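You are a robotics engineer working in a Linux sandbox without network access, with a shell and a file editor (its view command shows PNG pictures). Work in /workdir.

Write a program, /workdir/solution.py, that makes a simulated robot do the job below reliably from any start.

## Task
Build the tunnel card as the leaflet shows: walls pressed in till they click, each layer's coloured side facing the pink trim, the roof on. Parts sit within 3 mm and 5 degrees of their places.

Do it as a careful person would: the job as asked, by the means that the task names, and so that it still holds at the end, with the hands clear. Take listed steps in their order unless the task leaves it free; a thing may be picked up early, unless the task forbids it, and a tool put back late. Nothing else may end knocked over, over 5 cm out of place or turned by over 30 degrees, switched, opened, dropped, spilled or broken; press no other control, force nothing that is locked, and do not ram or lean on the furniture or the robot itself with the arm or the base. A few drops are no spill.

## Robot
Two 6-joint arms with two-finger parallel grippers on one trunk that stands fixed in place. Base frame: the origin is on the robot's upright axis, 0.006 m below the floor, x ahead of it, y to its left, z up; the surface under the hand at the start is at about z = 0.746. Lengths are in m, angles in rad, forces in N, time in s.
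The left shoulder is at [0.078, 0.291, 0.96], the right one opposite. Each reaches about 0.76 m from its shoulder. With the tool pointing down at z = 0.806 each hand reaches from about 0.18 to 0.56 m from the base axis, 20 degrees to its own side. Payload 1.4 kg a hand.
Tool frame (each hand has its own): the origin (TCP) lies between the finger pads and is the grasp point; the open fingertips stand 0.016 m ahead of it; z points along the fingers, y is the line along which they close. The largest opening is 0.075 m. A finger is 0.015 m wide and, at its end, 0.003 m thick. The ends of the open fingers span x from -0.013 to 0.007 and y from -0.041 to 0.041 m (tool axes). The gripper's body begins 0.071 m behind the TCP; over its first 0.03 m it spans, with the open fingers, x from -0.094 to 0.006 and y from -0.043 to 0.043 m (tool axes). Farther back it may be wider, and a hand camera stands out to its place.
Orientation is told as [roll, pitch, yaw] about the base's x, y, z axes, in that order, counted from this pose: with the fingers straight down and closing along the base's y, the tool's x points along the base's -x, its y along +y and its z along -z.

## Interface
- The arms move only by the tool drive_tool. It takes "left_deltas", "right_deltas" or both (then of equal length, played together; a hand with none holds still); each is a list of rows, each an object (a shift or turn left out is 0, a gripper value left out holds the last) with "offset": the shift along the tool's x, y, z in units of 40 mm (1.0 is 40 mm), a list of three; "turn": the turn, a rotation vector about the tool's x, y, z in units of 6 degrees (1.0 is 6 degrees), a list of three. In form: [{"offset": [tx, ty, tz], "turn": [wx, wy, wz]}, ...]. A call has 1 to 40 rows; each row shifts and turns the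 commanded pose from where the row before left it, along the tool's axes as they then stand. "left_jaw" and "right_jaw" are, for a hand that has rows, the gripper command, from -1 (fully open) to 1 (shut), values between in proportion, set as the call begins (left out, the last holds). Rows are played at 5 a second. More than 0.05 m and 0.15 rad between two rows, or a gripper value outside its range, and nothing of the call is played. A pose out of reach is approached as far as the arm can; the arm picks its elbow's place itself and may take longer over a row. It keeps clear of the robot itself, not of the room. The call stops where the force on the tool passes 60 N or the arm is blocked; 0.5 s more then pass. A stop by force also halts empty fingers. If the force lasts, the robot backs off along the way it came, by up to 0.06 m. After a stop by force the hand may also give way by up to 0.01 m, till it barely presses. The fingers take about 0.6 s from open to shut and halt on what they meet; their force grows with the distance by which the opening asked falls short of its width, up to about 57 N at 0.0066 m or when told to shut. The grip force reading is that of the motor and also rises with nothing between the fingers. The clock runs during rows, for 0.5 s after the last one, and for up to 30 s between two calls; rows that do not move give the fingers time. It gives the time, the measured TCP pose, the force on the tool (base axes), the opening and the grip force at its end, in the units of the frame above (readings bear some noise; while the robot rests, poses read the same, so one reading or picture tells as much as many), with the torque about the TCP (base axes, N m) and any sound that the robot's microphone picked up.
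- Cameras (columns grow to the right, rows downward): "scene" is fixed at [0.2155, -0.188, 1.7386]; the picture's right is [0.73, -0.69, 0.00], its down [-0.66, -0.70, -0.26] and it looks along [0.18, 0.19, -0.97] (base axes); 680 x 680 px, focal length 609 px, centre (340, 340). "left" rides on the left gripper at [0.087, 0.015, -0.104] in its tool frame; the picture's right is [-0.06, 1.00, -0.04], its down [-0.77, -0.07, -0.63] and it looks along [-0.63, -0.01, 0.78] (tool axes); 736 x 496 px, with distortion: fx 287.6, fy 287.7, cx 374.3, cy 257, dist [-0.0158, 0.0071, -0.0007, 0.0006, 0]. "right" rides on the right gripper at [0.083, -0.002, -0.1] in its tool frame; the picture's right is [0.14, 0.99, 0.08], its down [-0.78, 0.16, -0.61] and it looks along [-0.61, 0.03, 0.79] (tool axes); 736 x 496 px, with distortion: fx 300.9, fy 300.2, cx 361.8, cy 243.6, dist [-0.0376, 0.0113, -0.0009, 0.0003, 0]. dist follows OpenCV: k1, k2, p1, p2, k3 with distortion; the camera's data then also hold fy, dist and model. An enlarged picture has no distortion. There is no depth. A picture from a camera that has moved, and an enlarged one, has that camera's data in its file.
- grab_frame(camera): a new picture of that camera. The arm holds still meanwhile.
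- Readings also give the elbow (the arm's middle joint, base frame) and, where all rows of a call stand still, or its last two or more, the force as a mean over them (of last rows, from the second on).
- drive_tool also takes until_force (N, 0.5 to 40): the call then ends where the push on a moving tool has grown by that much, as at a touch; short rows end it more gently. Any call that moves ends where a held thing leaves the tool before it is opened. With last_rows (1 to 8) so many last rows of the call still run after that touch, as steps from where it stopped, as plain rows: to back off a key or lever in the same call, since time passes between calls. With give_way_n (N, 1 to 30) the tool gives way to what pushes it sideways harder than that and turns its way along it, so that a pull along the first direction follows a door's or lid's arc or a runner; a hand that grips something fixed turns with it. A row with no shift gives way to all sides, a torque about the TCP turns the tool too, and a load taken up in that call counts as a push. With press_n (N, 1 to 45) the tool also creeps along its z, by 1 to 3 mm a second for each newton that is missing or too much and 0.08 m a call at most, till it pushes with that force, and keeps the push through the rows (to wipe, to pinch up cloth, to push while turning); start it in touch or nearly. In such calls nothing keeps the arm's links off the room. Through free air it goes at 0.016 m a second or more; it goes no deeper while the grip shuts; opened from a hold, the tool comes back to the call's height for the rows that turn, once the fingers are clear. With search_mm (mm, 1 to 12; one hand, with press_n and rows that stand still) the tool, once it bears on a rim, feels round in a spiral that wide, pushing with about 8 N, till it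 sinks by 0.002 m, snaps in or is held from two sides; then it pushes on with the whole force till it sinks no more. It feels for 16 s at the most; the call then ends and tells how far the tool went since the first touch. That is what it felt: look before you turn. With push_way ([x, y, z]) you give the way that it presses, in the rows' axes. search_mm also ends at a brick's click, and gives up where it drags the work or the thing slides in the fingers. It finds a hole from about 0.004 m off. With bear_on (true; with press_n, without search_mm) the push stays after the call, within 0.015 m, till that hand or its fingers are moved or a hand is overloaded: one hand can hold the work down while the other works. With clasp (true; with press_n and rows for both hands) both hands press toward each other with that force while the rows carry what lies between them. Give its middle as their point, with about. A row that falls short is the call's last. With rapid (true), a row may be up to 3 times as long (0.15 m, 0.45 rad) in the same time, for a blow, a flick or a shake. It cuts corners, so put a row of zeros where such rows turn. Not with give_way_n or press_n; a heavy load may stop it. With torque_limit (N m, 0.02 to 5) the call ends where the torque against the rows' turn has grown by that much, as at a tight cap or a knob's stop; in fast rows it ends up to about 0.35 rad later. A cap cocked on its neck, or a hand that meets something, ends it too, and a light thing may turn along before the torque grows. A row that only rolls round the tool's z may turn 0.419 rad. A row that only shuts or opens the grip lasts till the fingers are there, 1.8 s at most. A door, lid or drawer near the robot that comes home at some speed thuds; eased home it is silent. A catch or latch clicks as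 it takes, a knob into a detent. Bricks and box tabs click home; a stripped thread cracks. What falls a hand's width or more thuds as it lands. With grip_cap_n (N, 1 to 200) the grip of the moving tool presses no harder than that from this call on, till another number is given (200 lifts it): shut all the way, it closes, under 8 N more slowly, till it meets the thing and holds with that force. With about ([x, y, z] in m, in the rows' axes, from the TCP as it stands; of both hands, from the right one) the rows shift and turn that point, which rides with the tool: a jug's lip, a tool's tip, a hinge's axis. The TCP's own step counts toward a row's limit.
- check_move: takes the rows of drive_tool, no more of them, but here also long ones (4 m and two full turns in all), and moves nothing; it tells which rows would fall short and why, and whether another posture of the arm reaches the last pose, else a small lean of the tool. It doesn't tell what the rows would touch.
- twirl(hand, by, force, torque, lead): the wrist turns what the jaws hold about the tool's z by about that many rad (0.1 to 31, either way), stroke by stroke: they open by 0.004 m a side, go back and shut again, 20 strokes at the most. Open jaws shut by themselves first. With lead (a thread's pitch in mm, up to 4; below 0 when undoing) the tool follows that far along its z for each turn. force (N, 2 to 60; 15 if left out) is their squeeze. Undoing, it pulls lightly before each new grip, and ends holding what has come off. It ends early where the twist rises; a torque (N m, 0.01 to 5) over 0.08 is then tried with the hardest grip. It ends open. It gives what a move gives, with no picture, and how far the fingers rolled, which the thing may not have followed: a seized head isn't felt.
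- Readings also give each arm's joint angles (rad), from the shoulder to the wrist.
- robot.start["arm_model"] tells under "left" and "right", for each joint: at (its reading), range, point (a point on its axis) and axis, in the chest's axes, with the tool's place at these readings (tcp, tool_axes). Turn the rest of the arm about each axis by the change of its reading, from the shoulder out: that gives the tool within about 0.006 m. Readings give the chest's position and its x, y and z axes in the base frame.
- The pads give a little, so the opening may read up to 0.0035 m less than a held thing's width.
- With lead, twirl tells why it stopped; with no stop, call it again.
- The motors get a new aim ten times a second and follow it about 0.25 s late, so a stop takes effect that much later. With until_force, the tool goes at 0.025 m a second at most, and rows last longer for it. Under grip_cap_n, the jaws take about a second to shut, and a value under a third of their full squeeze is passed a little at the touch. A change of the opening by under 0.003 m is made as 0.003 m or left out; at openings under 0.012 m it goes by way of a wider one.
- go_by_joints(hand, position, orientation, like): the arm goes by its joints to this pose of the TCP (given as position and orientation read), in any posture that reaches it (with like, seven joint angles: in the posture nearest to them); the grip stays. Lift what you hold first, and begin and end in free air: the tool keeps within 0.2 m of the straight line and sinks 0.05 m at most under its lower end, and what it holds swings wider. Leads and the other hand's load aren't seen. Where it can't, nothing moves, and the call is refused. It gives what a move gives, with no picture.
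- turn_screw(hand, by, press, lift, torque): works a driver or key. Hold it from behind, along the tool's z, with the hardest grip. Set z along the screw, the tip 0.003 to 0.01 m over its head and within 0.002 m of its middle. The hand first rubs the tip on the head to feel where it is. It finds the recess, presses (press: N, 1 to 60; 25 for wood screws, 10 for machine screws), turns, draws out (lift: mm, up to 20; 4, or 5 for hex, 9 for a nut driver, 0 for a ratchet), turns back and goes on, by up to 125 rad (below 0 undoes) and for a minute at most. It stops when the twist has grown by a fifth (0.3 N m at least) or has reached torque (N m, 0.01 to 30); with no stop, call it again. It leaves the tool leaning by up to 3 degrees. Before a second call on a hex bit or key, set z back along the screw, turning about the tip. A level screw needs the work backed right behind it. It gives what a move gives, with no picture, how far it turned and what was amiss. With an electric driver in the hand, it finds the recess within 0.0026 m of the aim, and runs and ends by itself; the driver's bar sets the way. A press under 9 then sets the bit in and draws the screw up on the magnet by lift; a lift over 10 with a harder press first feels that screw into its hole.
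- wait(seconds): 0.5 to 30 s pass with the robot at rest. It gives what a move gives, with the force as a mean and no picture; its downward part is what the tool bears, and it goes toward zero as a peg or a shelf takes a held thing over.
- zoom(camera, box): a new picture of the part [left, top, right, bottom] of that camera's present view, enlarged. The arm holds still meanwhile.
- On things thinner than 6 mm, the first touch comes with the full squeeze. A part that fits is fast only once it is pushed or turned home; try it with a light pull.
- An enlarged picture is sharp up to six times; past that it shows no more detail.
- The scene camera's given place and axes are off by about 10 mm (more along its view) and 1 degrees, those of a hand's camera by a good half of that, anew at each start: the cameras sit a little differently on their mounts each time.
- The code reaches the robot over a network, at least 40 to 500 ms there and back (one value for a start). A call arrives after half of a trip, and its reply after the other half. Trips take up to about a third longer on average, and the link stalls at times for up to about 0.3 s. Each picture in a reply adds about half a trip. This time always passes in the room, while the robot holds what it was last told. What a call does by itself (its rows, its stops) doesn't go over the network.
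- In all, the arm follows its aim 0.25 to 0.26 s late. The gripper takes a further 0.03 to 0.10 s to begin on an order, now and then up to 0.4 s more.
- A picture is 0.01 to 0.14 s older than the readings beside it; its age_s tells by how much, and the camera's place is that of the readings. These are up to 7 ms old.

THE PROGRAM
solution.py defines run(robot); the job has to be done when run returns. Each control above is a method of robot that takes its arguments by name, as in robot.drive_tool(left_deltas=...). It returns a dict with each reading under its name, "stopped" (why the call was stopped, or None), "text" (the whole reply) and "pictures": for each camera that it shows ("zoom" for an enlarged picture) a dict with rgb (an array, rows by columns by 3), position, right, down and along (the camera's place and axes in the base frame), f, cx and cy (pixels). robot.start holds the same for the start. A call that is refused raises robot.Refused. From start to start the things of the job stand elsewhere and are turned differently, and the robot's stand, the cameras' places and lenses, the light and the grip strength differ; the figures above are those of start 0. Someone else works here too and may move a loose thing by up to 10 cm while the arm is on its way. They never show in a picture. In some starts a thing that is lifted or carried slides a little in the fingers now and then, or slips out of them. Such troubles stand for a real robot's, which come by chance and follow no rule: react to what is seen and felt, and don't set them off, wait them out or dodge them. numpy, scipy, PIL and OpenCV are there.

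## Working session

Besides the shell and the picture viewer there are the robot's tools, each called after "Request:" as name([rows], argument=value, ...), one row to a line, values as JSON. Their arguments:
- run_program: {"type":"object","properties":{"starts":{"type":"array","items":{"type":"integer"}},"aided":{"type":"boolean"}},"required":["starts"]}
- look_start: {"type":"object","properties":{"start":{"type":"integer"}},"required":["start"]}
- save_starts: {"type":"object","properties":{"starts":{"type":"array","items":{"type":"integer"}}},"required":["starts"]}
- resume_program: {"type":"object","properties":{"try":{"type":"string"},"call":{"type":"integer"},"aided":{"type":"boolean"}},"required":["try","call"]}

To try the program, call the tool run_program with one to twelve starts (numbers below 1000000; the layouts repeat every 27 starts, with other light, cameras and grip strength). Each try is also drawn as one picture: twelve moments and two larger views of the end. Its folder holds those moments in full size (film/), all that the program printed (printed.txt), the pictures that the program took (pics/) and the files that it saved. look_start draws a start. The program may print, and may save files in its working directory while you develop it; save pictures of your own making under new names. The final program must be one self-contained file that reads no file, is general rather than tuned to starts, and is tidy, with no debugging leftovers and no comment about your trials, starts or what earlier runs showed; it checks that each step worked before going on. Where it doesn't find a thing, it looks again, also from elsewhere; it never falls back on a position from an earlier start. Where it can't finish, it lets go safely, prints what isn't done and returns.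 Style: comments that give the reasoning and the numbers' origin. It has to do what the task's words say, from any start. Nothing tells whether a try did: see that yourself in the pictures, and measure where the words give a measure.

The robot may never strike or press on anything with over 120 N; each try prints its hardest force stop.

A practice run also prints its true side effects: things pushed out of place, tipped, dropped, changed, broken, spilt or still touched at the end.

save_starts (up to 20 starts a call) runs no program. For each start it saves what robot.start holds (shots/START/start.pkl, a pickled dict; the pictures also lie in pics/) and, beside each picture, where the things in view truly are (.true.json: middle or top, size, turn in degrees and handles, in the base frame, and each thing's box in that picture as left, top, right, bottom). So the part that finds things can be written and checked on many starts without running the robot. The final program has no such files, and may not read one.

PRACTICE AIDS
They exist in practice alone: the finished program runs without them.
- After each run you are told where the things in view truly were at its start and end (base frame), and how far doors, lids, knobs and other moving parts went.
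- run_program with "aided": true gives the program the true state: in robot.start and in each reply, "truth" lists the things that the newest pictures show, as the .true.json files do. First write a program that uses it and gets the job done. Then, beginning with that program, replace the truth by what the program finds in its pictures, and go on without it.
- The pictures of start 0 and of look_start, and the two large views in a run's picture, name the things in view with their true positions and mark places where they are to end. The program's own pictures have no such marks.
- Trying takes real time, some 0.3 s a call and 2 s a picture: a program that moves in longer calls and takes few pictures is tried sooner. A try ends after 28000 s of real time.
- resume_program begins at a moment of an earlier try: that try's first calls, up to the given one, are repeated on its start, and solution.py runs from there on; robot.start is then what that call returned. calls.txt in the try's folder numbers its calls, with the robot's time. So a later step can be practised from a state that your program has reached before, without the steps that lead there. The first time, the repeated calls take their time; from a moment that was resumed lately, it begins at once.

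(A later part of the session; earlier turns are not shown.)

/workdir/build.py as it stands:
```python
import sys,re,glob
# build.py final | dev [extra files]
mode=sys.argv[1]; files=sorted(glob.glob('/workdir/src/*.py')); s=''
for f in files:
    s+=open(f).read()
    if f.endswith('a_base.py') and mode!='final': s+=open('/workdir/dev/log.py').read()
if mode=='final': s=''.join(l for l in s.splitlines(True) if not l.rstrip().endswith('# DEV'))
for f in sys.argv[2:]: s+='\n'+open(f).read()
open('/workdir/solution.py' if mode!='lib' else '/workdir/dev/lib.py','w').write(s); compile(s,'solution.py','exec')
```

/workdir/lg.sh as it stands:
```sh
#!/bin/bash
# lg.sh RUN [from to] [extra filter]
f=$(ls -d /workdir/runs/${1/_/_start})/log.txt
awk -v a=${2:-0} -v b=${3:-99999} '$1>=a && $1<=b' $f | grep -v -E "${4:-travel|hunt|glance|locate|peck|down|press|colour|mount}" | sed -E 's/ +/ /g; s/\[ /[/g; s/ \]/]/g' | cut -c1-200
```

```bash
cd /workdir; cat src/f_cell.py src/g_find.py
```

```text
class Cell:
    """The robot and what it knows of the board and the things on it."""

    def __init__(self, robot):
        self.robot, self.state = robot, robot.start
        self.random = np.random.default_rng(0)
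        # Till it is seen, the board is taken to lie in the middle of both arms' reach.
        self.stand, self.scale = inverse(pose((460, 0, 750))), 0.96
        self.arms = [Arm(self, "left"), Arm(self, "right")]
        self.board = Body(np.eye(4), board_shape(), "board")
        self.base = Body(np.eye(4), base_shape(), "base")
        self.parts, self.clicks = [], 0
        self.popped = False             # whether a wall has been heard to come unclicked
        self.drawn = False              # whether the board has been drawn nearer
        self.sightings = []             # (arm, joint readings, its camera's pose as seen)

    def note(self, reply):
        self.state = reply
        heard = reply["text"].partition("heard")[2]
        self.clicks += "snap" in heard or "click" in heard
        self.popped |= "pop" in heard
        for arm in self.arms:
            if arm.held:
                arm.held.T = arm.tool() @ arm.grip
        return reply

    def other(self, arm):
        return self.arms[arm is self.arms[0]]

    def bodies(self):
        return [self.board, self.base] + self.parts

    def built(self):
        return [part for part in self.parts if part.placed]

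    def seat(self, part):
        """Where the part is to end. Layers and roof go in at the walls' tops, which may lean."""
        T = self.base.T @ part.place
        walls = [wall for wall in self.built() if wall.kind == "wall"]
        if part.kind == "wall" or len(walls) < 2:
            return T
        left, right = (carry(inverse(self.base.T) @ wall.T, WALL_HEIGHT * UP) for wall in walls)
        x, y = (left + right)[:2] / 2 - (SLOT_X, 0)
        return stepped(T, (x, y, 0, 0, 0, (right[0] - left[0]) / (2 * SLOT_Y)))

    # ----- learning the arms' errors

    def calibrate(self):
        """Fit the board's place, the kit's size and both arms' errors to all sightings."""
        # How large each may be: the board lies level; the joints' zeros are off by degrees.
        arm_slack = [3, 3, 3, .006, .006, .006, .02, .02, .02, .05, .05, .05,
                     1e-6, .001, .001, .004, .004, 1e-6, 1, 1, 1, .005, .005, .005]
        slack = np.r_[0.05, 300, 300, 30, 0.002, 0.002, 0.3, arm_slack, arm_slack]
        noise = np.array([0.6, 0.6, 0.6, 0.003, 0.003, 0.003])
        for _ in range(2):
            J, misses = (np.array(x) / noise[:, None] for x in
                         zip(*(self.sighting_error(*s) for s in self.sightings)))
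            level = Rotation.from_matrix(self.stand[:3, :3]).as_rotvec()[:2]
            now = np.r_[self.scale - 0.96, 0, 0, self.stand[2, 3] + 750, level, 0,
                        np.ravel([arm.errors for arm in self.arms])]
            weight = np.ones(len(J))
            for _ in range(4):
                A, b = (J * weight[:, None, None]).reshape(-1, len(slack)), misses.ravel()
                step = np.linalg.solve(A.T @ J.reshape(A.shape) + np.diag(slack ** -2),
                                       A.T @ b - now / slack ** 2)
                weight = 1 / (1 + ((misses[..., 0] - J @ step) ** 2).mean(1) / 4)
            self.scale += step[0]
            self.stand = stepped(np.eye(4), step[1:7]) @ self.stand
            for arm, change in zip(self.arms, step[7:].reshape(2, 4, 6)):
                arm.errors += change

    def sighting_error(self, arm, q, camera):
        """How the modelled tool moves with each unknown, and how far it is from the seen one."""
        foot = arm.foot()
        T, pivots, axes, loads = arm.chain(q + arm.joint_errors(q))
        T, pivots, axes = stepped(foot @ T, arm.errors[3]), carry(foot, pivots), axes @ foot[:3, :3].T
        joints = np.r_[np.cross(axes, T[:3, 3] - pivots).T, axes.T]
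        own = np.c_[motion(foot @ pose((60, 300 * arm.side, 960)), T[:3, 3]),
                    joints, joints * loads, motion(T, T[:3, 3])]
        J = np.c_[np.r_[-camera[:3, 3], 0, 0, 0], motion(np.eye(4), T[:3, 3]),
                  own * (arm is self.arms[0]), own * (arm is self.arms[1])]
        step = step_between(T, scaled(camera, self.scale) @ inverse(arm.mount))
        return J, (step.reshape(2, 3) @ T[:3, :3].T).reshape(6, 1)

    def learn(self, arm, view):
        """Take in where a picture has shown the arm's camera to be."""
        q = arm.solve(arm.reading())[0]
        self.sightings = [s for s in self.sightings
                          if s[0] is not arm or np.abs(s[1] - q).max() > 0.05]
        self.sightings.append((arm, q, view.T))
        kept = self.other(arm).camera()
        self.calibrate()
        self.pin(arm, view.T)
        if self.other(arm).sighted():
            self.pin(self.other(arm), kept)

    def pin(self, arm, camera):
        arm.rest = np.zeros(6)
        seen = scaled(camera, self.scale) @ inverse(arm.mount)
        arm.rest = step_between(scaled(arm.tool(), self.scale), seen)

    # ----- pictures

    def photograph(self, camera, T, points=None):
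        """A picture from a camera that is at T; enlarged, if it need only show these points."""
        if points is None:
            view = View(T, self.robot.grab_frame(camera=camera)["pictures"][camera])
        else:
            whole = View(T, self.robot.start["pictures"][camera])
            uv = np.clip(whole.project(carry(inverse(T), points)), 0, whole.size)
            half = whole.size / 2 * np.clip(((np.ptp(uv, axis=0) + 20) / whole.size).max(), 0.2, 1)
            middle = np.clip((uv.min(0) + uv.max(0)) / 2, half, whole.size - half)
            box = [int(v) for v in (*(middle - half), *(middle + half))]
            view = View(T, self.robot.zoom(camera=camera, box=box)["pictures"]["zoom"])
        for arm in self.arms:
            view.cover(*arm.balls())
        return view

    def find_board(self, view, mm, degrees):
        """Place a camera whose pose is only roughly known. Gives the share of edges found."""
        start, results = view.T, [(0, view.T)]
        while len(results) < 7 and results[-1][0] < 0.8:
            view.T = start
            place_by_colour(view, self.bodies(), mm, degrees, self.random)
            view.expect(view.T, 20, 5)
            found = fit([view], self.bodies(), [self.board, self.base], [view], WIDE)
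            results.append((found[self.board], view.T))
        found, view.T = best(results)
        return found

    def find_parts(self, view):
        """The same for a picture that shows little of the board: by all that stands on it."""
        resting = [body for body in self.bodies() if all(body is not arm.held for arm in self.arms)]
        start, results = view.T, [(0, view.T)]
        while len(results) < 40 and results[-1][0] < 0.72:
            step = self.random.normal(size=6) * [1, 1, 1, .002, .002, .002] * min(len(results) / 3, 5)
            view.expect(stepped(start, step), 8, 1.5)
            results.append((fit([view], self.bodies(), resting, [view], WIDE)["all"], view.T))
        LOG('  by parts', np.sort([r[0] for r in results])[-8:])  # DEV
        found, view.T = best(results)
        return found

    def glance(self, arm):
        """A picture from a hand, with its camera placed by what is in it. A true fit finds over
        0.65 of the edges; one that is a grid square off, under 0.56."""
        view = self.photograph(arm.name, arm.camera())
        if arm.sighted():
            means = (lambda: fit([view], self.bodies(), [self.board], [view])[self.board],
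                     lambda: self.find_board(view, 10, 2), lambda: self.find_parts(view))
        else:
            slack = ((25, 25, 15), 3) if self.sightings else ((45, 70, 20), (3, 3, 6))
            means = (lambda: self.find_board(view, *slack),)
        for place in means:
            view.expect(arm.camera(), 2, 0.5)
            found = place()
            LOG('glance' if found > 0.62 else '  wide', arm.name, found, SIX(inverse(arm.camera()) @ view.T), self.scale)  # DEV
            if found > 0.62:
                view.sure = True
                self.learn(arm, view)
                return view
        view.T = arm.camera()
        return view

    def calibrate_mount(self, arm):
        """The camera's given place is some millimetres off; the fingers in its picture tell how."""
        view = View(np.eye(4), self.robot.grab_frame(camera=arm.name)["pictures"][arm.name])
        fingers = Body(np.eye(4), finger_shape(arm.opening()))
        fingers.expect(inverse(arm.mount), 6, 0.6)
        search(fingers, [view], [], self.random)
        found = fit([view], [], [fingers], [fingers], (4, 3, 2, 1.5))[fingers]
        LOG('mount', arm.name, found, step_between(fingers.expected, fingers.T) / [1, 1, 1, DEG, DEG, DEG])  # DEV
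        if found > 0.75:
            arm.mount = inverse(fingers.T)
        return found > 0.75

    # ----- keeping clear

    def clearance(self, arm, T, opening=None, ignore=(), beside=None, grip=None):
        """The least gap between the hand at T, with what it holds, and all else. The other arm,
        given as balls, is kept 15 mm farther off than things are."""
        centres, radii = arm.balls(T, opening)
        if grip is not None:
            part, G = grip
            hull = carry(T @ G, part.shape.hull)
            centres, radii = np.r_[centres, hull], np.r_[radii, np.zeros(len(hull))]
            ignore = (*ignore, part)
        x, z = centres[:, 0], centres[:, 2]
        # The leaflet stands at least 15 mm behind the board and leans back by over 25 degrees.
        gaps = [z - radii, (165 - x) * 0.9 + z * 0.42 - radii]
        for body in self.bodies():
            if body not in ignore:
                p, boxes = carry(inverse(body.T), centres)[:, None], body.shape.boxes
                outside = np.maximum(np.maximum(boxes[:, :3] - p, p - boxes[:, 3:]), 0)
                gaps.append(np.sqrt((outside ** 2).sum(2).min(1)) - radii)
        if beside is not None:
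            gaps.append((cdist(centres, beside[0]) - beside[1]).min(1) - radii - 15)
        return np.min(gaps)

    def travel(self, arm, goal, opening=None):
        """Move to a pose by a way that is in reach and clear of everything."""
        start, beside = arm.tool(), self.other(arm).balls()
        grip = (arm.held, arm.grip) if arm.held else None
        widths = [arm.opening()] + ([] if opening is None else [opening])

        def room(T):
            return min(self.clearance(arm, T, w, beside=beside, grip=grip) for w in widths)

        # Less than the gap asked for is kept only close to an end that itself has less.
        ends = [(T[:3, 3], room(T), arm.joints_for(T)[1]) for T in (start, goal)]

        def free(A, B, keep):
            for T in between(A, B, 10):
                need = min(keep, *(gap - 1 + keep / 100 * np.linalg.norm(T[:3, 3] - p)
                                   for p, gap, _ in ends))
                if arm.joints_for(T)[1] < min(4, *(e[2] - 1 for e in ends)) or room(T) < need:
                    return False
            return True

        for keep, way in self.ways(arm, start, goal):
            if all(free(A, B, keep) for A, B in zip([start] + way, way + [goal])):
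                LOG('travel', arm.name, keep, len(way), goal[:3, 3])  # DEV
                arm.move(*way, goal, pace=18 if arm.held else 30, opening=opening)
                return arm.arrive()
        raise Trouble(f"no free way for the {arm.name} arm")

    def ways(self, arm, start, goal):
        """The gap to keep and the poses to pass: none, then over the top, then ever wider
        detours. The wider gap allows for a part that slides down in the fingers."""
        for keep in (24, 12):
            yield keep, []
            for back, up in product((0, 40, 80), (0, 20, 45, 80, 120)):
                z = max(start[2, 3], goal[2, 3]) + up
                yield keep, [shifted(T, (-back, 0, z - T[2, 3])) for T in (start, goal)]
        q = (arm.joints_for(start)[0] + arm.joints_for(goal)[0]) / 2
        middle = scaled(arm.foot() @ arm.chain(q)[0], 1 / self.scale)
        for spread in np.linspace(0, 1, 150):
            a, b, c = self.random.normal((-30, 20 * arm.side, 50), 50, (3, 3)) * spread
            yield 12, [shifted(start, a * [0.4, 0.4, 1]), shifted(middle, 1.5 * b),
                       shifted(goal, c * [0.4, 0.4, 1])]


# ---------------------------------------------------------------------------------------------
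# Finding the board and the parts
# ---------------------------------------------------------------------------------------------

def viewpoint(arm, target, distance, tilt, towards):
    """The tool pose from which the target is seen 20 degrees off the fingers' direction, that
    is in the middle of the half of the picture that the fingers leave free."""
    T = pose(turn=pointing(tilt, towards))
    sight = T[:3, :3] @ (-np.sin(20 * DEG), 0, np.cos(20 * DEG))
    return shifted(T, np.array(target) - distance * sight - arm.camera(T)[:3, 3])


def look_from(cell, arm, target, distance, tilt, towards, room=25):
    """Go to the free viewpoint nearest to the one wished for, and take a picture. If the board
    is not made out in it, other viewpoints are tried."""
    beside, tried = cell.other(arm).balls(), []
    changes = cell.random.normal(size=(400, 3)) * np.linspace(0, 3, 400)[:, None]
    for change in sorted(changes, key=np.linalg.norm):
        # From more than 70 degrees to the side the layers are seen only edge on.
        wish = (distance, tilt, towards) + change * (25, 8, 12)
        T = viewpoint(arm, target, *wish[:2], np.clip(wish[2], -70, 70))
        new = len(tried) < 4 and all(np.linalg.norm(change - old) > 2 for old in tried)
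        if new and arm.joints_for(T)[1] > 12 and cell.clearance(arm, T, 75, beside=beside) > room:
            cell.travel(arm, T, 75)
            view = cell.glance(arm)
            if view.sure:
                return view
            tried.append(change)
    raise Trouble(f"the {arm.name} arm finds no view of the board")


def park(cell, arm):
    """Draw the arm back to its own side, out of the other one's way."""
    T = pose((270, 300 * arm.side, 990), pointing(10, -30 * arm.side))
    cell.travel(arm, scaled(arm.foot() @ T, 1 / cell.scale))


class Part(Body):
    """A part to be built in. place: its pose on the base. rim: how far above that place its foot
    meets the rim that it has to pass. turns: the turns that leave it looking the same."""

    def __init__(self, kind, name, stand, place):
        shape, grasps, self.rim, self.play = {
            "wall": (wall_shape(), wall_grasps(), BASE_TOP - SLOT_FLOOR, (0.5, 0.5)),
            "layer": (layer_shape(None), layer_grasps(), SLOT_FLOOR + WALL_HEIGHT - BASE_TOP, (0.45, 1.2)),
            "roof": (roof_shape(), roof_grasps(), ROOF_POCKET, (0.6, 0.6))}[kind]
        super().__init__(pose(stand), shape, name)
        self.kind, self.grasps, self.place = kind, grasps, pose(place)
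        self.placed, self.clicked, self.setbacks = False, False, 0
        self.arm = self.grasp = None    # the arm that held it last, and how it meant to
        self.turns = [np.eye(4)] + [HALF_TURN] * (kind != "layer")


def look_around(cell):
    """Pictures of each half of the board from several sides. From these alone it is worked out
    where the board lies and how the arms err."""
    cell.sightings, views = [], {}
    for arm in cell.arms:
        park(cell, arm)
    for arm in cell.arms:
        s = arm.side
        views[s] = [look_from(cell, arm, (x, y * s, 0), distance, tilt, towards * s, room)
                    for x, y, distance, tilt, towards, room in
                    ((-20, 80, 430, 15, -30, 110), (0, 200, 380, 5, 0, 90), (0, 30, 360, 25, -70, 70),
                     (0, 280, 350, 20, 20, 60), (40, 200, 340, 15, -45, 50))]
        park(cell, arm)
    return views


def survey(cell):
    """Find the board and the parts on it, and put these in the leaflet's order."""
    walls = [Part("wall", name, (*stand, 0), (SLOT_X, SLOT_Y * np.sign(stand[1]), SLOT_FLOOR))
             for name, stand in zip(("left wall", "right wall"), WALL_STANDS)]
    layers = [Part("layer", "layer", (*stand, 0), (SLOT_X, -0.3, BASE_TOP)) for stand in LAYER_STANDS]
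    roof = Part("roof", "roof", ROOF_STAND, (SLOT_X, 0, SLOT_FLOOR + WALL_HEIGHT - ROOF_POCKET))
    cell.parts = walls + layers + [roof]
    for arm in cell.arms:
        # Dark fingers may not stand out from what lies behind them; then from another place.
        if not cell.calibrate_mount(arm):
            park(cell, arm)
            cell.calibrate_mount(arm)
    views = look_around(cell)
    for part in cell.parts:
        seen = views[np.sign(part.T[1, 3])]
        if part.kind == "layer":
            still_there(cell, part, seen)
        else:
            hunt(part, seen[1:], cell.bodies(), *all_round([part.T], 50, 48 if part is roof else 18))
    # Light and cameras shift the colours, so the five are matched with the leaflet as a whole.
    faces = {layer: face_colour(cell, layer, views[1] + views[-1]) for layer in layers}
    layers = max(permutations(layers), key=lambda order: sum(
        unit(faces[layer]) @ unit(colour) for layer, (_, _, colour) in zip(order, LAYERS)))
    for groove, (layer, (name, window, _)) in enumerate(zip(layers, LAYERS)):
        LOG('colour', name, faces[layer], layer.T[:2, 3])  # DEV
        layer.name, layer.shape = name + " layer", layer_shape(window)
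        layer.place[0, 3] += GROOVE_PITCH * (2 - groove)
    cell.parts = [*walls, *layers, roof]
    SNAP('survey', views[1] + views[-1], cell.bodies())  # DEV


def seek(cell, part):
    """Look for a part that is not where it was."""
    x, y = part.T[:2, 3]
    arm = cell.arms[int(y < 0)]
    views = [look_from(cell, arm, (x, y, 0), 360, tilt, towards * arm.side, 70)
             for tilt, towards in ((5, 0), (20, 20), (20, -50))]
    part.T = shifted(levelled(part.T), 8 * UP * (part.kind == "roof"))
    # Walls and layers look alike, so the edges of the other parts are left out of the pictures.
    known = [body for body in cell.bodies() if body is not part]
    for view in views:
        points = np.vstack([carry(b.T, edge_points(b, view, known, gap=2)[0]) for b in known[1:]])
        view.cover(points, np.full(len(points), 1.5))
    found = hunt(part, views, cell.bodies(), *all_round([part.T], 100, 48))
    SNAP('hunted ' + part.name, views, cell.bodies())  # DEV
    if found < 0.6: raise ValueError('lost')  # DEV
    if found < 0.6:
        raise Trouble(f"the {part.name} is not to be found")


def face_colour(cell, layer, views):
    """The colour of the band above the layer's window, on the side towards the robot."""
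    points = carry(layer.T, list(product([-1.6], range(-50, 51, 4), (82, 85))))
    samples = [np.ones((1, 3))]
    for view in views:
        at, eye = view.pixel(view.project(carry(inverse(view.T), points))), view.T[:3, 3]
        facing = unit(points - eye) @ layer.T[:3, 0] > 0.25
        samples.append(view.rgb[at][facing & ~hidden(points, eye, cell.bodies()) & (view.usable[at] > 0)])
    return np.median(np.vstack(samples), axis=0)


def still_there(cell, part, views):
    """Measure a part anew where it was last seen at rest. A layer may lean in its stand."""
    start, results = part.T, []
    for lean in (0, -2, 2, -4, 4) if part.kind == "layer" else (0,):
        slack = ((0.4, 1.5, 0.3), (0.2, 1.5, 0.3)) if part.kind == "layer" else ((1.5, 1.5, 0.4), (0.5, 0.5, 1))
        part.expect(start @ pose(turn=(0, lean * DEG, 0)), *slack)
        results.append((locate(part, views, cell.bodies(), cell.random), part.T))
    found, part.T = best([(0.55, start)] + results)
    SNAP('there ' + part.name, views, cell.bodies())  # DEV
    return found > 0.55


def measure_tunnel(cell, views):
    """Find where the base has crept or been pushed to, with all that is built on it."""
    base, shape = cell.base, Shape()
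    shape.edges, shape.boxes = list(base.shape.edges), list(base.shape.boxes)
    for part in cell.built():
        place = np.tile(part.place[:3, 3], 2)
        shape.boxes += list(part.shape.boxes + place)
        if part.kind == "wall":
            shape.edges += list(part.shape.edges + np.r_[place, np.zeros(8)])
    tunnel = Body(base.T, shape.done(), "tunnel")
    bodies = [cell.board, tunnel] + [part for part in cell.parts if not part.placed]
    tunnel.expect(levelled(base.T), (2, 2, 0.2), (0.1, 0.1, 1))
    if locate(tunnel, views, bodies, cell.random, 0.72) < 0.5:
        SNAP('no tunnel', views, cell.bodies())  # DEV
        # In close-ups one wall would pass for the other, so only whole pictures are searched.
        if not any(view.sure for view in views):
            return
        if hunt(tunnel, views, bodies, *all_round([levelled(base.T)], 100, 30)) < 0.5:
            raise Trouble("the base is not to be seen")
    moved = tunnel.T @ inverse(base.T)
    for body in [base] + cell.built():
        body.T = moved @ body.T


def levelled(T):
    """The nearest pose that lies flat on the board."""
    return pose(T[:3, 3] * [1, 1, 0], UP * np.arctan2(T[1, 0], T[0, 0]))


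def refine(cell, views, part):
    """Adjust cameras, base, walls and this part together: how they lie to each other then
    comes out to about 0.2 mm, better than where any of them is."""
    walls = [wall for wall in cell.built() if wall.kind == "wall"]
    cell.base.expect(levelled(cell.base.T), (2, 2, 0.2), (0.1, 0.1, 1))
    for wall in walls:
        wall.expect(cell.seat(wall), 0.3, 0.3)
    for view in views:
        view.expect(view.T, 1, 0.3)
    things = [cell.base, *walls, part]
    return fit(views, cell.bodies(), [cell.board] + things, views + things, NARROW)[part]
```

```bash
cd /workdir; ./lg.sh 092_178 160 232 | cut -c1-220; cd dev; python3 snap.py 092_178 23 24
```

```text
162 244s scan [0.97 0.91 0.91 0.43 0.5 0.52 0.54 0.53 0.46 0.44 0.58 0.57 0.56]
162 244s PLACED orange layer 0.926 [0.06 0.33 0.44 0.04 0.13 -0.05] base [0.86 -1.61 0.63] bow 0.088
170 267s closed 33.0 [-0.21 0.12 0.51 0.18 -0. 0.07]
171 268s draw [1.4 -1.64 -1.43 -0.11 -1.91 -0.23] [9.9, -2.9, -0.5] [0.13, 0.29, -0.12]
172 269s draw [9.02 -0.96 -5.96 -0.44 -1.95 -0.89] [8.9, -2.2, -0.3] [0.19, 0.21, -0.09]
173 271s draw [15.59 -0.69 -10.28 -0.76 -1.7 -1.46] [4.7, -0.4, -0.6] [0.1, -0.31, -0.18]
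174 272s draw [25.13 -1.72 -15.77 -1.3 -0.42 -2.07] [8.3, -2.0, 0.0] [-0.1, -0.16, -0.22]
175 273s draw [33.06 -0.97 -20.4 -1.68 -0.3 -2.85] [7.7, -1.4, 0.2] [0.19, -0.27, -0.16]
202 322s plan purple layer 11.105 left (0 -17 87|t74 to-90)
211 337s closed 2.6 [0.53 -0.5 0.78 -0.21 0.12 -0.11]
216 346s wide left 0.0 [0. 0. 0. 0. 0. 0.] 0.992
216 346s watch purple layer 0.538 [-24.53 -30.24 35.71 0.63 0.77 -8.03] slid [10.65 66.33 77.78 0.93 0.04 -8.65] base [0.77 -1.52 0.62] bend 1.456
219 346s by parts [0. 0. 0.02 0.02 0.03 0.03 0.07 0.09]
219 346s watch purple layer 0.545 [-36.14 -32.04 2.87 -1.08 0.74 0.47] slid [0.58 64.67 44.9 -0.86 0.01 -0.16] base [0.74 -1.59 0.57] bend 0.005
219 346s TROUBLE the purple layer is not to be seen in the fingers
227 370s wide left 0.0 [0. 0. 0. 0. 0. 0.] 0.991
227 370s wide left 0.583 [-10.09 -69.8 41.93 -0.33 3.93 -1.83] 0.991
227 370s by parts [0. 0.05 0.08 0.14 0.14 0.14 0.16 0.18]
227 370s wide left 0.182 [-11.16 -0.98 -8.58 0.87 0.03 -0.8] 0.991
227 370s watch purple layer 0.475 [-2.32 -2.05 18.92 0.36 -0.29 -0.67] slid [-2. -0.7 -11.48 0.3 -0.02 -0.77] base [0.79 -1.47 0.6] bend 0.634
230 370s by parts [0.35 0.36 0.36 0.36 0.37 0.38 0.38 0.39]
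230 370s watch purple layer 0.408 [-2.36 -2.06 18.98 0.51 -0.26 -0.43] slid [-1.8 -0.72 -11.46 0.44 -0.06 -0.64] base [0.45 -1.59 0.68] bend 0.526
230 370s TROUBLE the purple layer is not to be seen in the fingers
```

View /workdir/m.png

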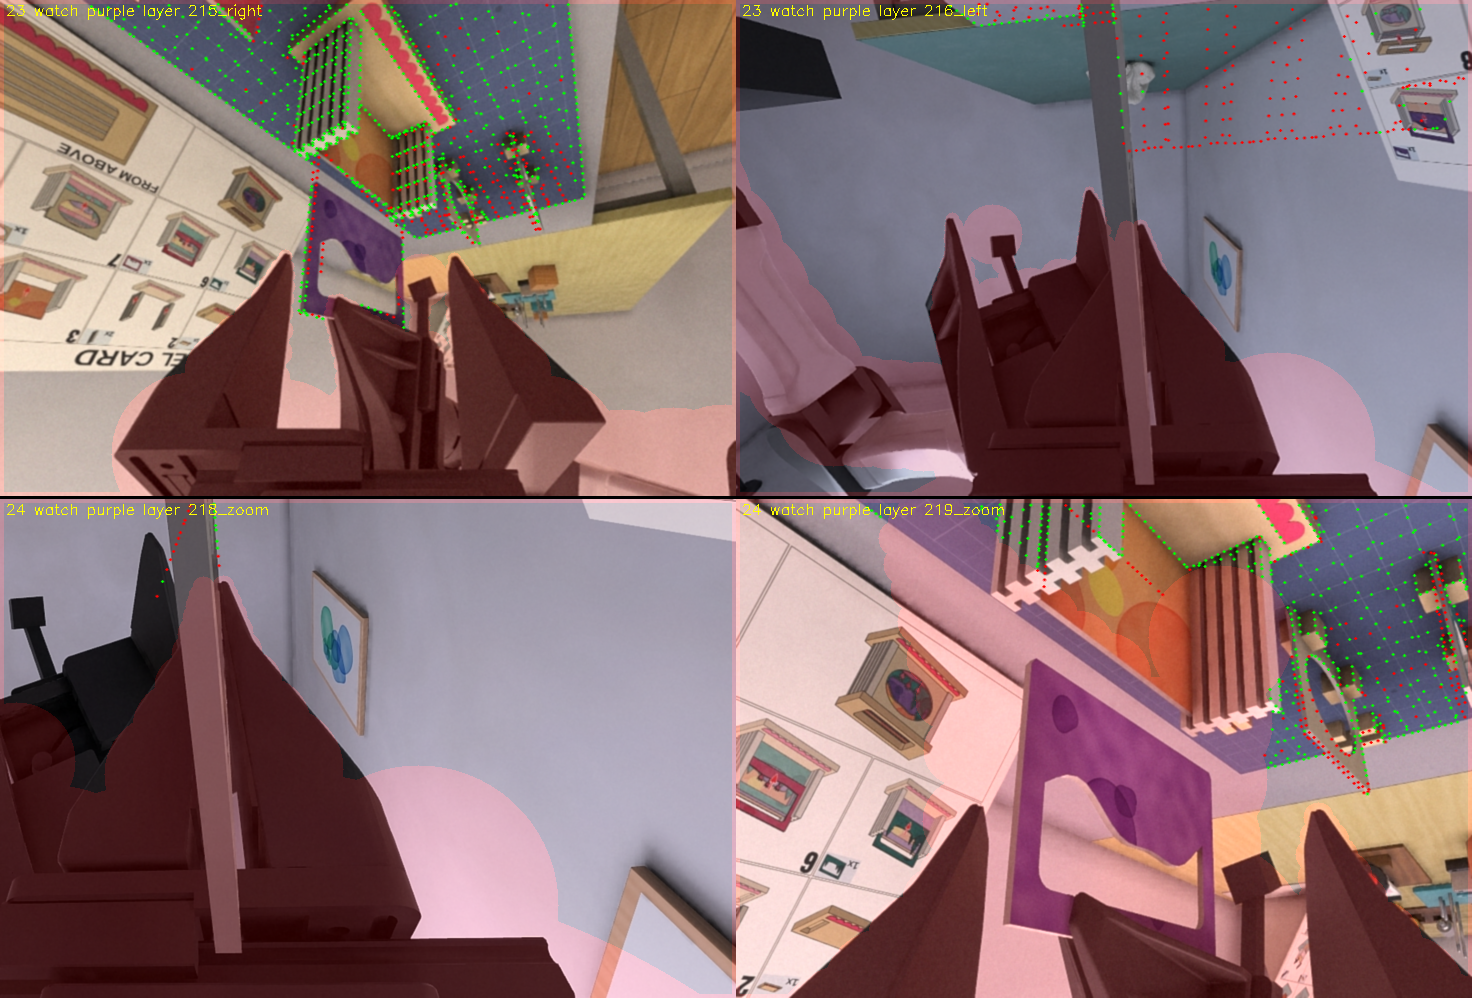

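```bash
cd /workdir; cat src/e_arm.py; cat lg.sh; sed -n 210,222p runs/092_start178/calls.txt | cut -c1-300
```

```text
# ---------------------------------------------------------------------------------------------
# The arms. Their readings are off by degrees, so each picture of the board from a hand is also
# used to learn where that arm truly is for given readings.
# ---------------------------------------------------------------------------------------------

class Trouble(Exception):
    """A step did not work; the state of things has to be looked at anew."""


# The chain of robot.start["arm_model"], with the upper arm upright, the forearm level and the
# tool pointing down (mm, in the arm's own plane).
SQUARE = np.array([0, 0, 90, 90, 90, 0]) * DEG
PIVOTS = np.array([(60, 0, 919), (80, 0, 960), (80, 0, 1224), (325, 0, 1284), (325, 0, 1210),
                   (325, 0, 1175)], float)
TOOL_DOWN = np.diag([-1.0, 1.0, -1.0])
UPPER_ARM, FOREARM, FOREARM_RISE = 264, np.hypot(245, 60), np.arctan2(60, 245)
# Rough places and masses (kg) of the links, and the sag (rad per N m) that their weight causes.
LINKS = np.array([(80, 0, 1090, 1.4), (210, 0, 1270, 1), (345, 0, 1240, 0.45),
                  (325, 0, 1190, 0.35), (325, 0, 1130, 0.6)])
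SAG = np.array([0, 1, 0.7, 8, 13, 0]) / 1000
# How far each motor falls behind its command (rad per N m), as the readings show under load.
GIVE = np.array([3, 2.6, 2.3, 77, 85, 85]) / 1000


@lru_cache(None)
def hand_balls(opening):
    """Balls (x, y, z, radius; tool axes, true mm) that fill out the fingers and the gripper."""
    balls = []
    for z in (15, 11, 7, 2, -4, -11, -20, -30, -40):
        r = np.interp(z, (-44, -12, 16), (21.5, 8, 2.8)) / 2
        back = np.interp(z, (-45, -35, -20, 16), (-94, -65, -43, -7))
        for x in np.linspace(back + r, 6 - r, int((6 - back) / (2 * r + 2)) + 1):
            balls += [(x, side * (opening / 2 + r), z, r) for side in (-1, 1)]
    wide = max(43, opening / 2 + 24) - 13
    balls += [(x, y, -63, 15) for x in np.linspace(-81, -7, 5) for y in np.linspace(-wide, wide, 5)]
    return np.array(balls + [(-44, 0, z, 31) for z in (-95, -120, -145)] + [(-84, 0, -88, 17)])


class Arm:
    """One arm. Tool poses that go in and out are true poses in board axes."""

    def __init__(self, cell, name):
        self.cell, self.name = cell, name
        self.side = 1 if name == "left" else -1
        self.axes = np.array([(0, 0, -self.side), (0, 1, 0), (0, 1, 0), (0, 1, 0),
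                              (self.side, 0, 0), (0, 0, self.side)], float)
        self.range = np.delete(cell.robot.start["arm_model"][name]["range"], 2, 0)
        self.mount = inverse(self.reading()) @ camera_pose(cell.robot.start["pictures"][name])
        self.command = self.reading()   # the sum of all rows so far; the tool trails it
        self.trust = 20                 # on how many readings in free air that sum rests
        # Learnt errors: of the arm's foot, the joints' zeros, their sag, and the tool.
        self.errors = np.zeros((4, 6))
        self.rest = np.zeros(6)         # what these leave unexplained in the latest picture
        self.held = self.grip = None    # a part, and its pose in the tool's axes as last seen

    # ----- geometry

    def chain(self, q):
        """The tool's pose (robot's base frame, mm) and each link's motion for joint angles."""
        T, links = pose((0, 300 * self.side, 0)), []
        for pivot, axis, angle in zip(PIVOTS, self.axes, q - SQUARE):
            R = cv2.Rodrigues(axis * angle)[0]
            T = T @ pose(pivot - R @ pivot, R)
            links.append(T)
        links = np.array(links)
        pivots = np.einsum("nij,nj->ni", links[:, :3, :3], PIVOTS) + links[:, :3, 3]
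        axes = np.einsum("nij,nj->ni", links[:, :3, :3], self.axes)
        masses = np.einsum("nij,nj->ni", links[1:, :3, :3], LINKS[:, :3]) + links[1:, :3, 3]
        levers = masses[None] - pivots[:, None]
        turning = levers[..., 0] * axes[:, 1:2] - levers[..., 1] * axes[:, :1]
        loads = np.triu(turning, -1) @ LINKS[:, 3] * 9.81e-3
        return T @ pose((281, 0, 1043.7), TOOL_DOWN), pivots, axes, loads

    def solve(self, T):
        """Joint angles (elbow up) for a tool pose, and the millimetres of reach to spare."""
        wrist = carry(T, (-44, 0, -166.3)) - (60, 300 * self.side, 960)
        heading = np.arctan2(wrist[1], wrist[0])
        out = np.array([np.cos(heading), np.sin(heading), 0])
        x, y, z = T[:3, :3].T
        lean, pitch = np.arcsin(z[1] * out[0] - z[0] * out[1]), np.arctan2(z @ out, -z[2])
        r, h = wrist @ out - 20 - 74 * np.sin(pitch), wrist[2] + 74 * np.cos(pitch)
        bend = (r * r + h * h - UPPER_ARM ** 2 - FOREARM ** 2) / (2 * UPPER_ARM * FOREARM)
        bend = np.arccos(np.clip(bend, -1, 1))
        lift = np.arctan2(r, h) - np.arctan2(FOREARM * np.sin(bend),
                                             UPPER_ARM + FOREARM * np.cos(bend))
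        inward = -out * np.cos(pitch) - UP * np.sin(pitch)
        q = [-self.side * heading, lift, bend + FOREARM_RISE,
             np.pi - pitch - lift - bend - FOREARM_RISE, np.pi / 2 + self.side * lean,
             self.side * np.arctan2(y @ inward, x @ inward)]
        return np.array(q), UPPER_ARM + FOREARM - np.hypot(r, h)

    def reading(self):
        state = self.cell.state
        R = Rotation.from_euler("xyz", state[self.name + "_orientation"]).as_matrix()
        return pose(np.array(state[self.name + "_position"]) * 1000, R @ TOOL_DOWN)

    def opening(self):
        return self.cell.state[self.name + "_opening"] * 1000

    def pushed(self):
        """Whether the hand rests on something. In free air, friction feigns up to 14 N sideways,
        but under 4 N upward and 0.2 N m."""
        force, torque = (self.cell.state[self.name + key] for key in ("_force", "_wrist_torque"))
        return force[2] > 6.5 or np.linalg.norm(force) > 20 or np.linalg.norm(torque) > 0.6

    def sighted(self):
        return any(arm is self for arm, _, _ in self.cell.sightings)

    def foot(self):
        """The robot's base frame as this arm has it, in board axes and true millimetres."""
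        shoulder = pose((60, 300 * self.side, 960))
        return stepped(self.cell.stand @ shoulder, self.errors[0]) @ inverse(shoulder)

    def joint_errors(self, q):
        return self.errors[1] + (SAG + self.errors[2]) * self.chain(q)[3]

    def tool(self):
        """Where the tool is now."""
        q = self.solve(self.reading())[0]
        T = self.foot() @ self.chain(q + self.joint_errors(q))[0]
        return scaled(stepped(T, self.errors[3] + self.rest), 1 / self.cell.scale)

    def limits(self):
        """The least and greatest readings: where a joint's zero is off, so are its stops."""
        low, high = self.range.T
        return np.maximum(low, low - 1.1 * self.errors[1]), np.minimum(high, high - 1.1 * self.errors[1])

    def joints_for(self, T):
        """The joint readings at which the tool is at T, and how freely the arm gets there: the
        reach to spare in mm, where a joint 0.01 rad from its limit counts as 1.5 mm."""
        T = scaled(T, self.cell.scale) @ inverse(stepped(np.eye(4), self.errors[3] + self.rest))
        q, spare = self.solve(inverse(self.foot()) @ T)
        q = q - self.joint_errors(q - self.errors[1])
        low, high = self.limits()
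        return q, min(spare, 150 * np.r_[q - low, high - q].min())

    def camera(self, T=None):
        return (self.tool() if T is None else T) @ scaled(self.mount, 1 / self.cell.scale)

    def hand(self, T, opening):
        """Centres and radii of balls that fill out the hand and its camera with the tool at T."""
        # The housing's radius is 21 mm; so far from the fingertips it strays more than they do.
        housing = carry(self.mount, (0, 0, -16))
        stalk = np.linspace((-15, 0, housing[2]), housing, 7)
        hand = np.r_[hand_balls(round(opening)), np.c_[stalk, [9] * 6 + [27]]] / self.cell.scale
        return carry(T, hand[:, :3]), hand[:, 3]

    def balls(self, T=None, opening=None):
        """The same for the whole arm; as it stands now, unless told otherwise."""
        T = self.tool() if T is None else T
        centres, radii = self.hand(T, self.opening() if opening is None else opening)
        pivots = self.chain(self.joints_for(T)[0])[1]
        limbs = np.r_[np.linspace(*pivots[1:3], 6), np.linspace(*pivots[2:4], 7), pivots[4:5]]
        return (np.r_[centres, carry(self.foot(), limbs) / self.cell.scale],
                np.r_[radii, [45] * 13, 60])

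    # ----- moving

    def drive(self, steps, opening=None):
        call = {self.name + "_deltas": [{"offset": (step[:3] / 40).tolist(),
                                         "turn": (step[3:] / (6 * DEG)).tolist()} for step in steps]}
        if opening is not None:
            call[self.name + "_jaw"] = float(np.clip(1 - opening / 37.5, -1, 1))
        reply = self.cell.note(self.cell.robot.drive_tool(**call))
        for step in steps:
            self.command = stepped(self.command, step)
        if reply["stopped"] or "out of reach" in reply["text"]:
            self.command, self.trust = self.reading(), 0
        if reply["stopped"]:
            raise Trouble(f"the {self.name} arm was {reply['stopped']}")

    def arrive(self):
        """After a move through free air, the tool lies within 6 mm and a degree of its command.
        Where the robot has cut a move short, this is how the sum of the rows is set right."""
        if self.pushed():
            raise Trouble(f"the {self.name} hand has run into something")
        lag = step_between(self.command, self.reading())
        self.trust = 1 + self.trust * (np.linalg.norm(lag * [1, 1, 1, 250, 250, 250]) < 10)
        self.command = stepped(self.command, lag / self.trust)

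    def set_jaws(self, opening):
        self.drive(np.zeros((4, 6)), opening)

    def follow(self, aims, start, opening=None):
        """Drive through these poses, given as readings, counting the rows from the start pose."""
        aims = [start] + [T for A, B in zip([start] + aims, aims) for T in between(A, B, 36)]
        steps = [step_between(A, B) for A, B in zip(aims, aims[1:])]
        for first in range(0, len(steps), 39):
            self.drive(steps[first:first + 39] + [np.zeros(6)], opening)

    def move(self, *poses, pace=30, nudge=False, opening=None):
        """Drive the tool through these poses, at so many mm a row; it ends about 2 mm off.
        A nudge adds the way from here to there to the command, and so keeps earlier corrections."""
        low, high = self.limits()
        aims = [self.chain(np.clip(self.joints_for(T)[0], low + 0.01, high - 0.01))[0]
                for A, B in zip((self.tool(), *poses), poses) for T in between(A, B, pace)]
        self.follow(aims, self.reading() if nudge else self.command, opening)

    def bear_down(self, T, point, forces):
        """With the tool stopped at T, push straight down through a point with each of these
        forces in turn. The wrist is thirty times as soft as the shoulder, so a command straight
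        down would push sideways too; each joint is sent as far ahead as it will give.
        Tells how far from T the tool has got."""
        q = self.joints_for(T)[0]
        pivots, axes = self.chain(q + self.joint_errors(q))[1:3]
        levers = np.cross(axes, pivots - carry(inverse(self.foot()), point * self.cell.scale))
        loads = np.outer(forces, levers[:, 2] / 1000)
        self.follow([self.chain(q + (GIVE + SAG) * load)[0] for load in loads], self.command)
        return np.linalg.norm((self.reading() - self.chain(q + SAG * loads[-1])[0])[:3, 3])

    def settle(self, T, within=1.3):
        """The soft joints stop short or go too far, so what is left is driven again."""
        for _ in range(4):
            step = step_between(self.tool(), T)
            if np.linalg.norm(step * [1, 1, 1, 60, 60, 60]) < within or self.pushed():
                return
            self.move(stepped(self.tool(), 0.8 * step), nudge=True)


def camera_pose(data):
    R = Rotation.from_matrix(np.c_[data["right"], data["down"], data["along"]]).as_matrix()
    return pose(np.array(data["position"]) * 1000, R)


def pointing(tilt, towards, flip=False):
    """Tool axes with the fingers tilted from straight down towards a compass direction (degrees
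    from x). The camera trails below the fingers, or with flip it rides above them."""
    R = Rotation.from_euler("ZY", (towards, -tilt), degrees=True).as_matrix() @ TOOL_DOWN
    return R * [-1, -1, 1] if flip else R
#!/bin/bash
# lg.sh RUN [from to] [extra filter]
f=$(ls -d /workdir/runs/${1/_/_start})/log.txt
awk -v a=${2:-0} -v b=${3:-99999} '$1>=a && $1<=b' $f | grep -v -E "${4:-travel|hunt|glance|locate|peck|down|press|colour|mount}" | sed -E 's/ +/ /g; s/\[ /[/g; s/ \]/]/g' | cut -c1-200
210 334.5 s drive_tool
211 336.6 s drive_tool
212 338.5 s drive_tool
213 343.5 s drive_tool
214 346.1 s drive_tool
215 346.3 s grab_frame
216 346.7 s grab_frame
217 353.1 s grab_frame
218 353.5 s zoom
219 353.8 s zoom
220 359.6 s drive_tool
221 361.5 s drive_tool
222 363.5 s drive_tool
```

```bash
cd /workdir; ls runs/092_start178 | head; grep -n "^2[01][0-9] " runs/092_start178/log.txt | cut -c1-250 | head -40; cat build.py; ls dev
```

```text
calls.pkl
calls.txt
film
film.png
log.txt
pics
printed.txt
snaps.pkl
solution.py
states.pkl
250:201 319s glance right 0.917 [ 0.42 -0.15  0.42 -0.1  -0.32  0.04] 0.99
251:201 319s travel right 24 0 [-242.82 -191.94  236.5 ]
252:202 322s plan purple layer 11.105 left (0 -17 87|t74 to-90)
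253:202 322s travel right 24 0 [-242.82 -191.94  236.5 ]
254:203 323s travel left 24 0 [ 89.95 201.84 125.18]
255:205 327s glance left 0.786 [-0.02  1.05 -2.83 -0.13  0.3  -0.13] 0.991
256:205 327s   locate purple layer [0.24 0.87] [ 90.27 188.66  -0.21  -0.04  -3.19  -0.01] [ 0.32 -1.34 -0.12 -0.04 -3.19 -0.06]
257:205 327s   locate purple layer [0.9] [ 90.32 188.54  -0.2   -0.03  -3.25  -0.03] [ 0.36 -1.46 -0.12 -0.03 -1.26 -0.08]
258:205 327s   locate purple layer [0.21 0.84] [ 90.22 188.8   -0.22  -0.04  -3.11   0.01] [ 0.27 -1.2  -0.12 -0.04 -5.12 -0.04]
259:205 327s   locate purple layer [0.91] [ 90.36 188.44  -0.19  -0.02  -3.31  -0.06] [ 0.4  -1.56 -0.13 -0.02  0.68 -0.1 ]
260:205 327s   locate purple layer [0.08 0.28 0.29] [ 89.76 190.09  -0.09   0.    -0.39   0.16] [-0.2   0.09 -0.02 -0.   -4.39  0.12]
261:211 337s closed 2.6 [ 0.53 -0.5   0.78 -0.21  0.12 -0.11]
262:212 338s travel left 24 2 [ 20.81 -19.39 223.  ]
263:213 344s travel right 24 0 [-38.65 -82.61 226.46]
264:215 346s glance right 0.919 [-0.14 -0.12 -1.2   0.13 -0.18 -0.02] 0.991
265:216 346s   wide left 0.0 [0. 0. 0. 0. 0. 0.] 0.992
266:216 346s glance left 0.631 [-36.53 -95.24  69.13  -0.26   1.31  -0.36] 0.992
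267:216 346s   locate tunnel [0.55 0.53 0.53] [ 0.7  -1.58  0.11  0.01 -0.05  0.66] [-0.16  0.03  0.11  0.01 -0.05  0.04]
268:216 346s   locate purple layer [0.37 0.39 0.39 0.39 0.38 0.39] [-15.78  -0.07 133.75  -0.34   0.64   1.46] [-0.04  3.33 -2.96 -0.44 -0.09  0.  ]
269:216 346s   locate purple layer [0.39 0.39 0.37 0.53 0.4  0.39] [-14.24 -31.66 145.21   1.05   0.73   1.23] [  0.55 -28.27   8.56   0.95  -0.02  -0.21]
270:216 346s   locate purple layer [0.4  0.54 0.51 0.43 0.33 0.41 0.4  0.38 0.48 0.54 0.41] [-15.98 -35.71  67.    -4.86   0.76   1.52] [ -0.28 -32.42 -69.66  -4.96   0.09   0.03]
271:216 346s watch purple layer 0.538 [-24.53 -30.24  35.71   0.63   0.77  -8.03] slid [10.65 66.33 77.78  0.93  0.04 -8.65] base [ 0.77 -1.52  0.62] bend 1.456
272:217 346s glance right 0.907 [ 0.12 -0.18  0.04 -0.03 -0.   -0.02] 0.991
273:217 346s   locate tunnel [0.95] [ 0.71 -1.43 -0.03  0.02 -0.03  0.63] [-0.05  0.09 -0.03  0.02 -0.03  0.01]
274:219 346s   by parts [0.   0.   0.02 0.02 0.03 0.03 0.07 0.09]
275:219 346s   locate tunnel [0.92] [ 0.63 -1.49 -0.04  0.01 -0.02  0.6 ] [-0.09 -0.06 -0.04  0.01 -0.02 -0.03]
276:219 346s   locate purple layer [ 0.    0.18  0.08 -0.01  0.21  0.07] [-15.34 -29.64 137.96  -0.21   0.75   1.38] [-0.24  1.94 -6.93 -0.9   0.01  0.07]
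277:219 346s   locate purple layer [ 0.   -0.01  0.44 -0.01  0.33 -0.01] [-14.78 -40.09 120.19  -0.94   0.73   1.23] [  0.31  -8.73 -24.57  -1.63  -0.    -0.08]
278:219 346s   locate purple layer [0.   0.42 0.42 0.41 0.43 0.44 0.35 0.56 0.32 0.45 0.44] [-15.15 -33.66 110.95  -1.18   0.72   1.22] [  0.21  -2.41 -33.89  -1.87  -0.01  -0.1 ]
279:219 346s watch purple layer 0.545 [-36.14 -32.04   2.87  -1.08   0.74   0.47] slid [ 0.58 64.67 44.9  -0.86  0.01 -0.16] base [ 0.74 -1.59  0.57] bend 0.005
280:219 346s TROUBLE the purple layer is not to be seen in the fingers
import sys,re,glob
# build.py final | dev [extra files]
mode=sys.argv[1]; files=sorted(glob.glob('/workdir/src/*.py')); s=''
for f in files:
    s+=open(f).read()
    if f.endswith('a_base.py') and mode!='final': s+=open('/workdir/dev/log.py').read()
if mode=='final': s=''.join(l for l in s.splitlines(True) if not l.rstrip().endswith('# DEV'))
for f in sys.argv[2:]: s+='\n'+open(f).read()
open('/workdir/solution.py' if mode!='lib' else '/workdir/dev/lib.py','w').write(s); compile(s,'solution.py','exec')
aik.py
b0.py
b0w.py
b1.py
b2.py
b3.py
b4.py
b5.py
b6.py
b7.py
bh.py
bw.py
bw2.py
catch.py
common.py
creep.py
crop.py
dims.py
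downs.py
e.py
e1.py
e2.py
ed.py
exp_head.py
fake.py
fin.py
help.py
j1.py
j2.py
j3.py
kin.py
lag.py
lib.py
log.py
log.txt
m.png
mont.py
p1.py
p2.py
pics.py
pk.py
plot.py
replay.py
resume.py
snap.py
st.py
stiff.py
stiff2.py
sum.py
t1.py
t10.py
t11.py
t12.py
t13.py
t14.py
t15.py
t16.py
t17.py
t2.py
t3.py
t4.py
t5.py
t6.py
t7.py
t8.py
t9.py
tr.py
truth.py
x1.py
x2.py
x3.py
x4.py
x5.py
xh.py
xm.py
xp.py
xq.py
z1.py
z2.py
z3.py
```

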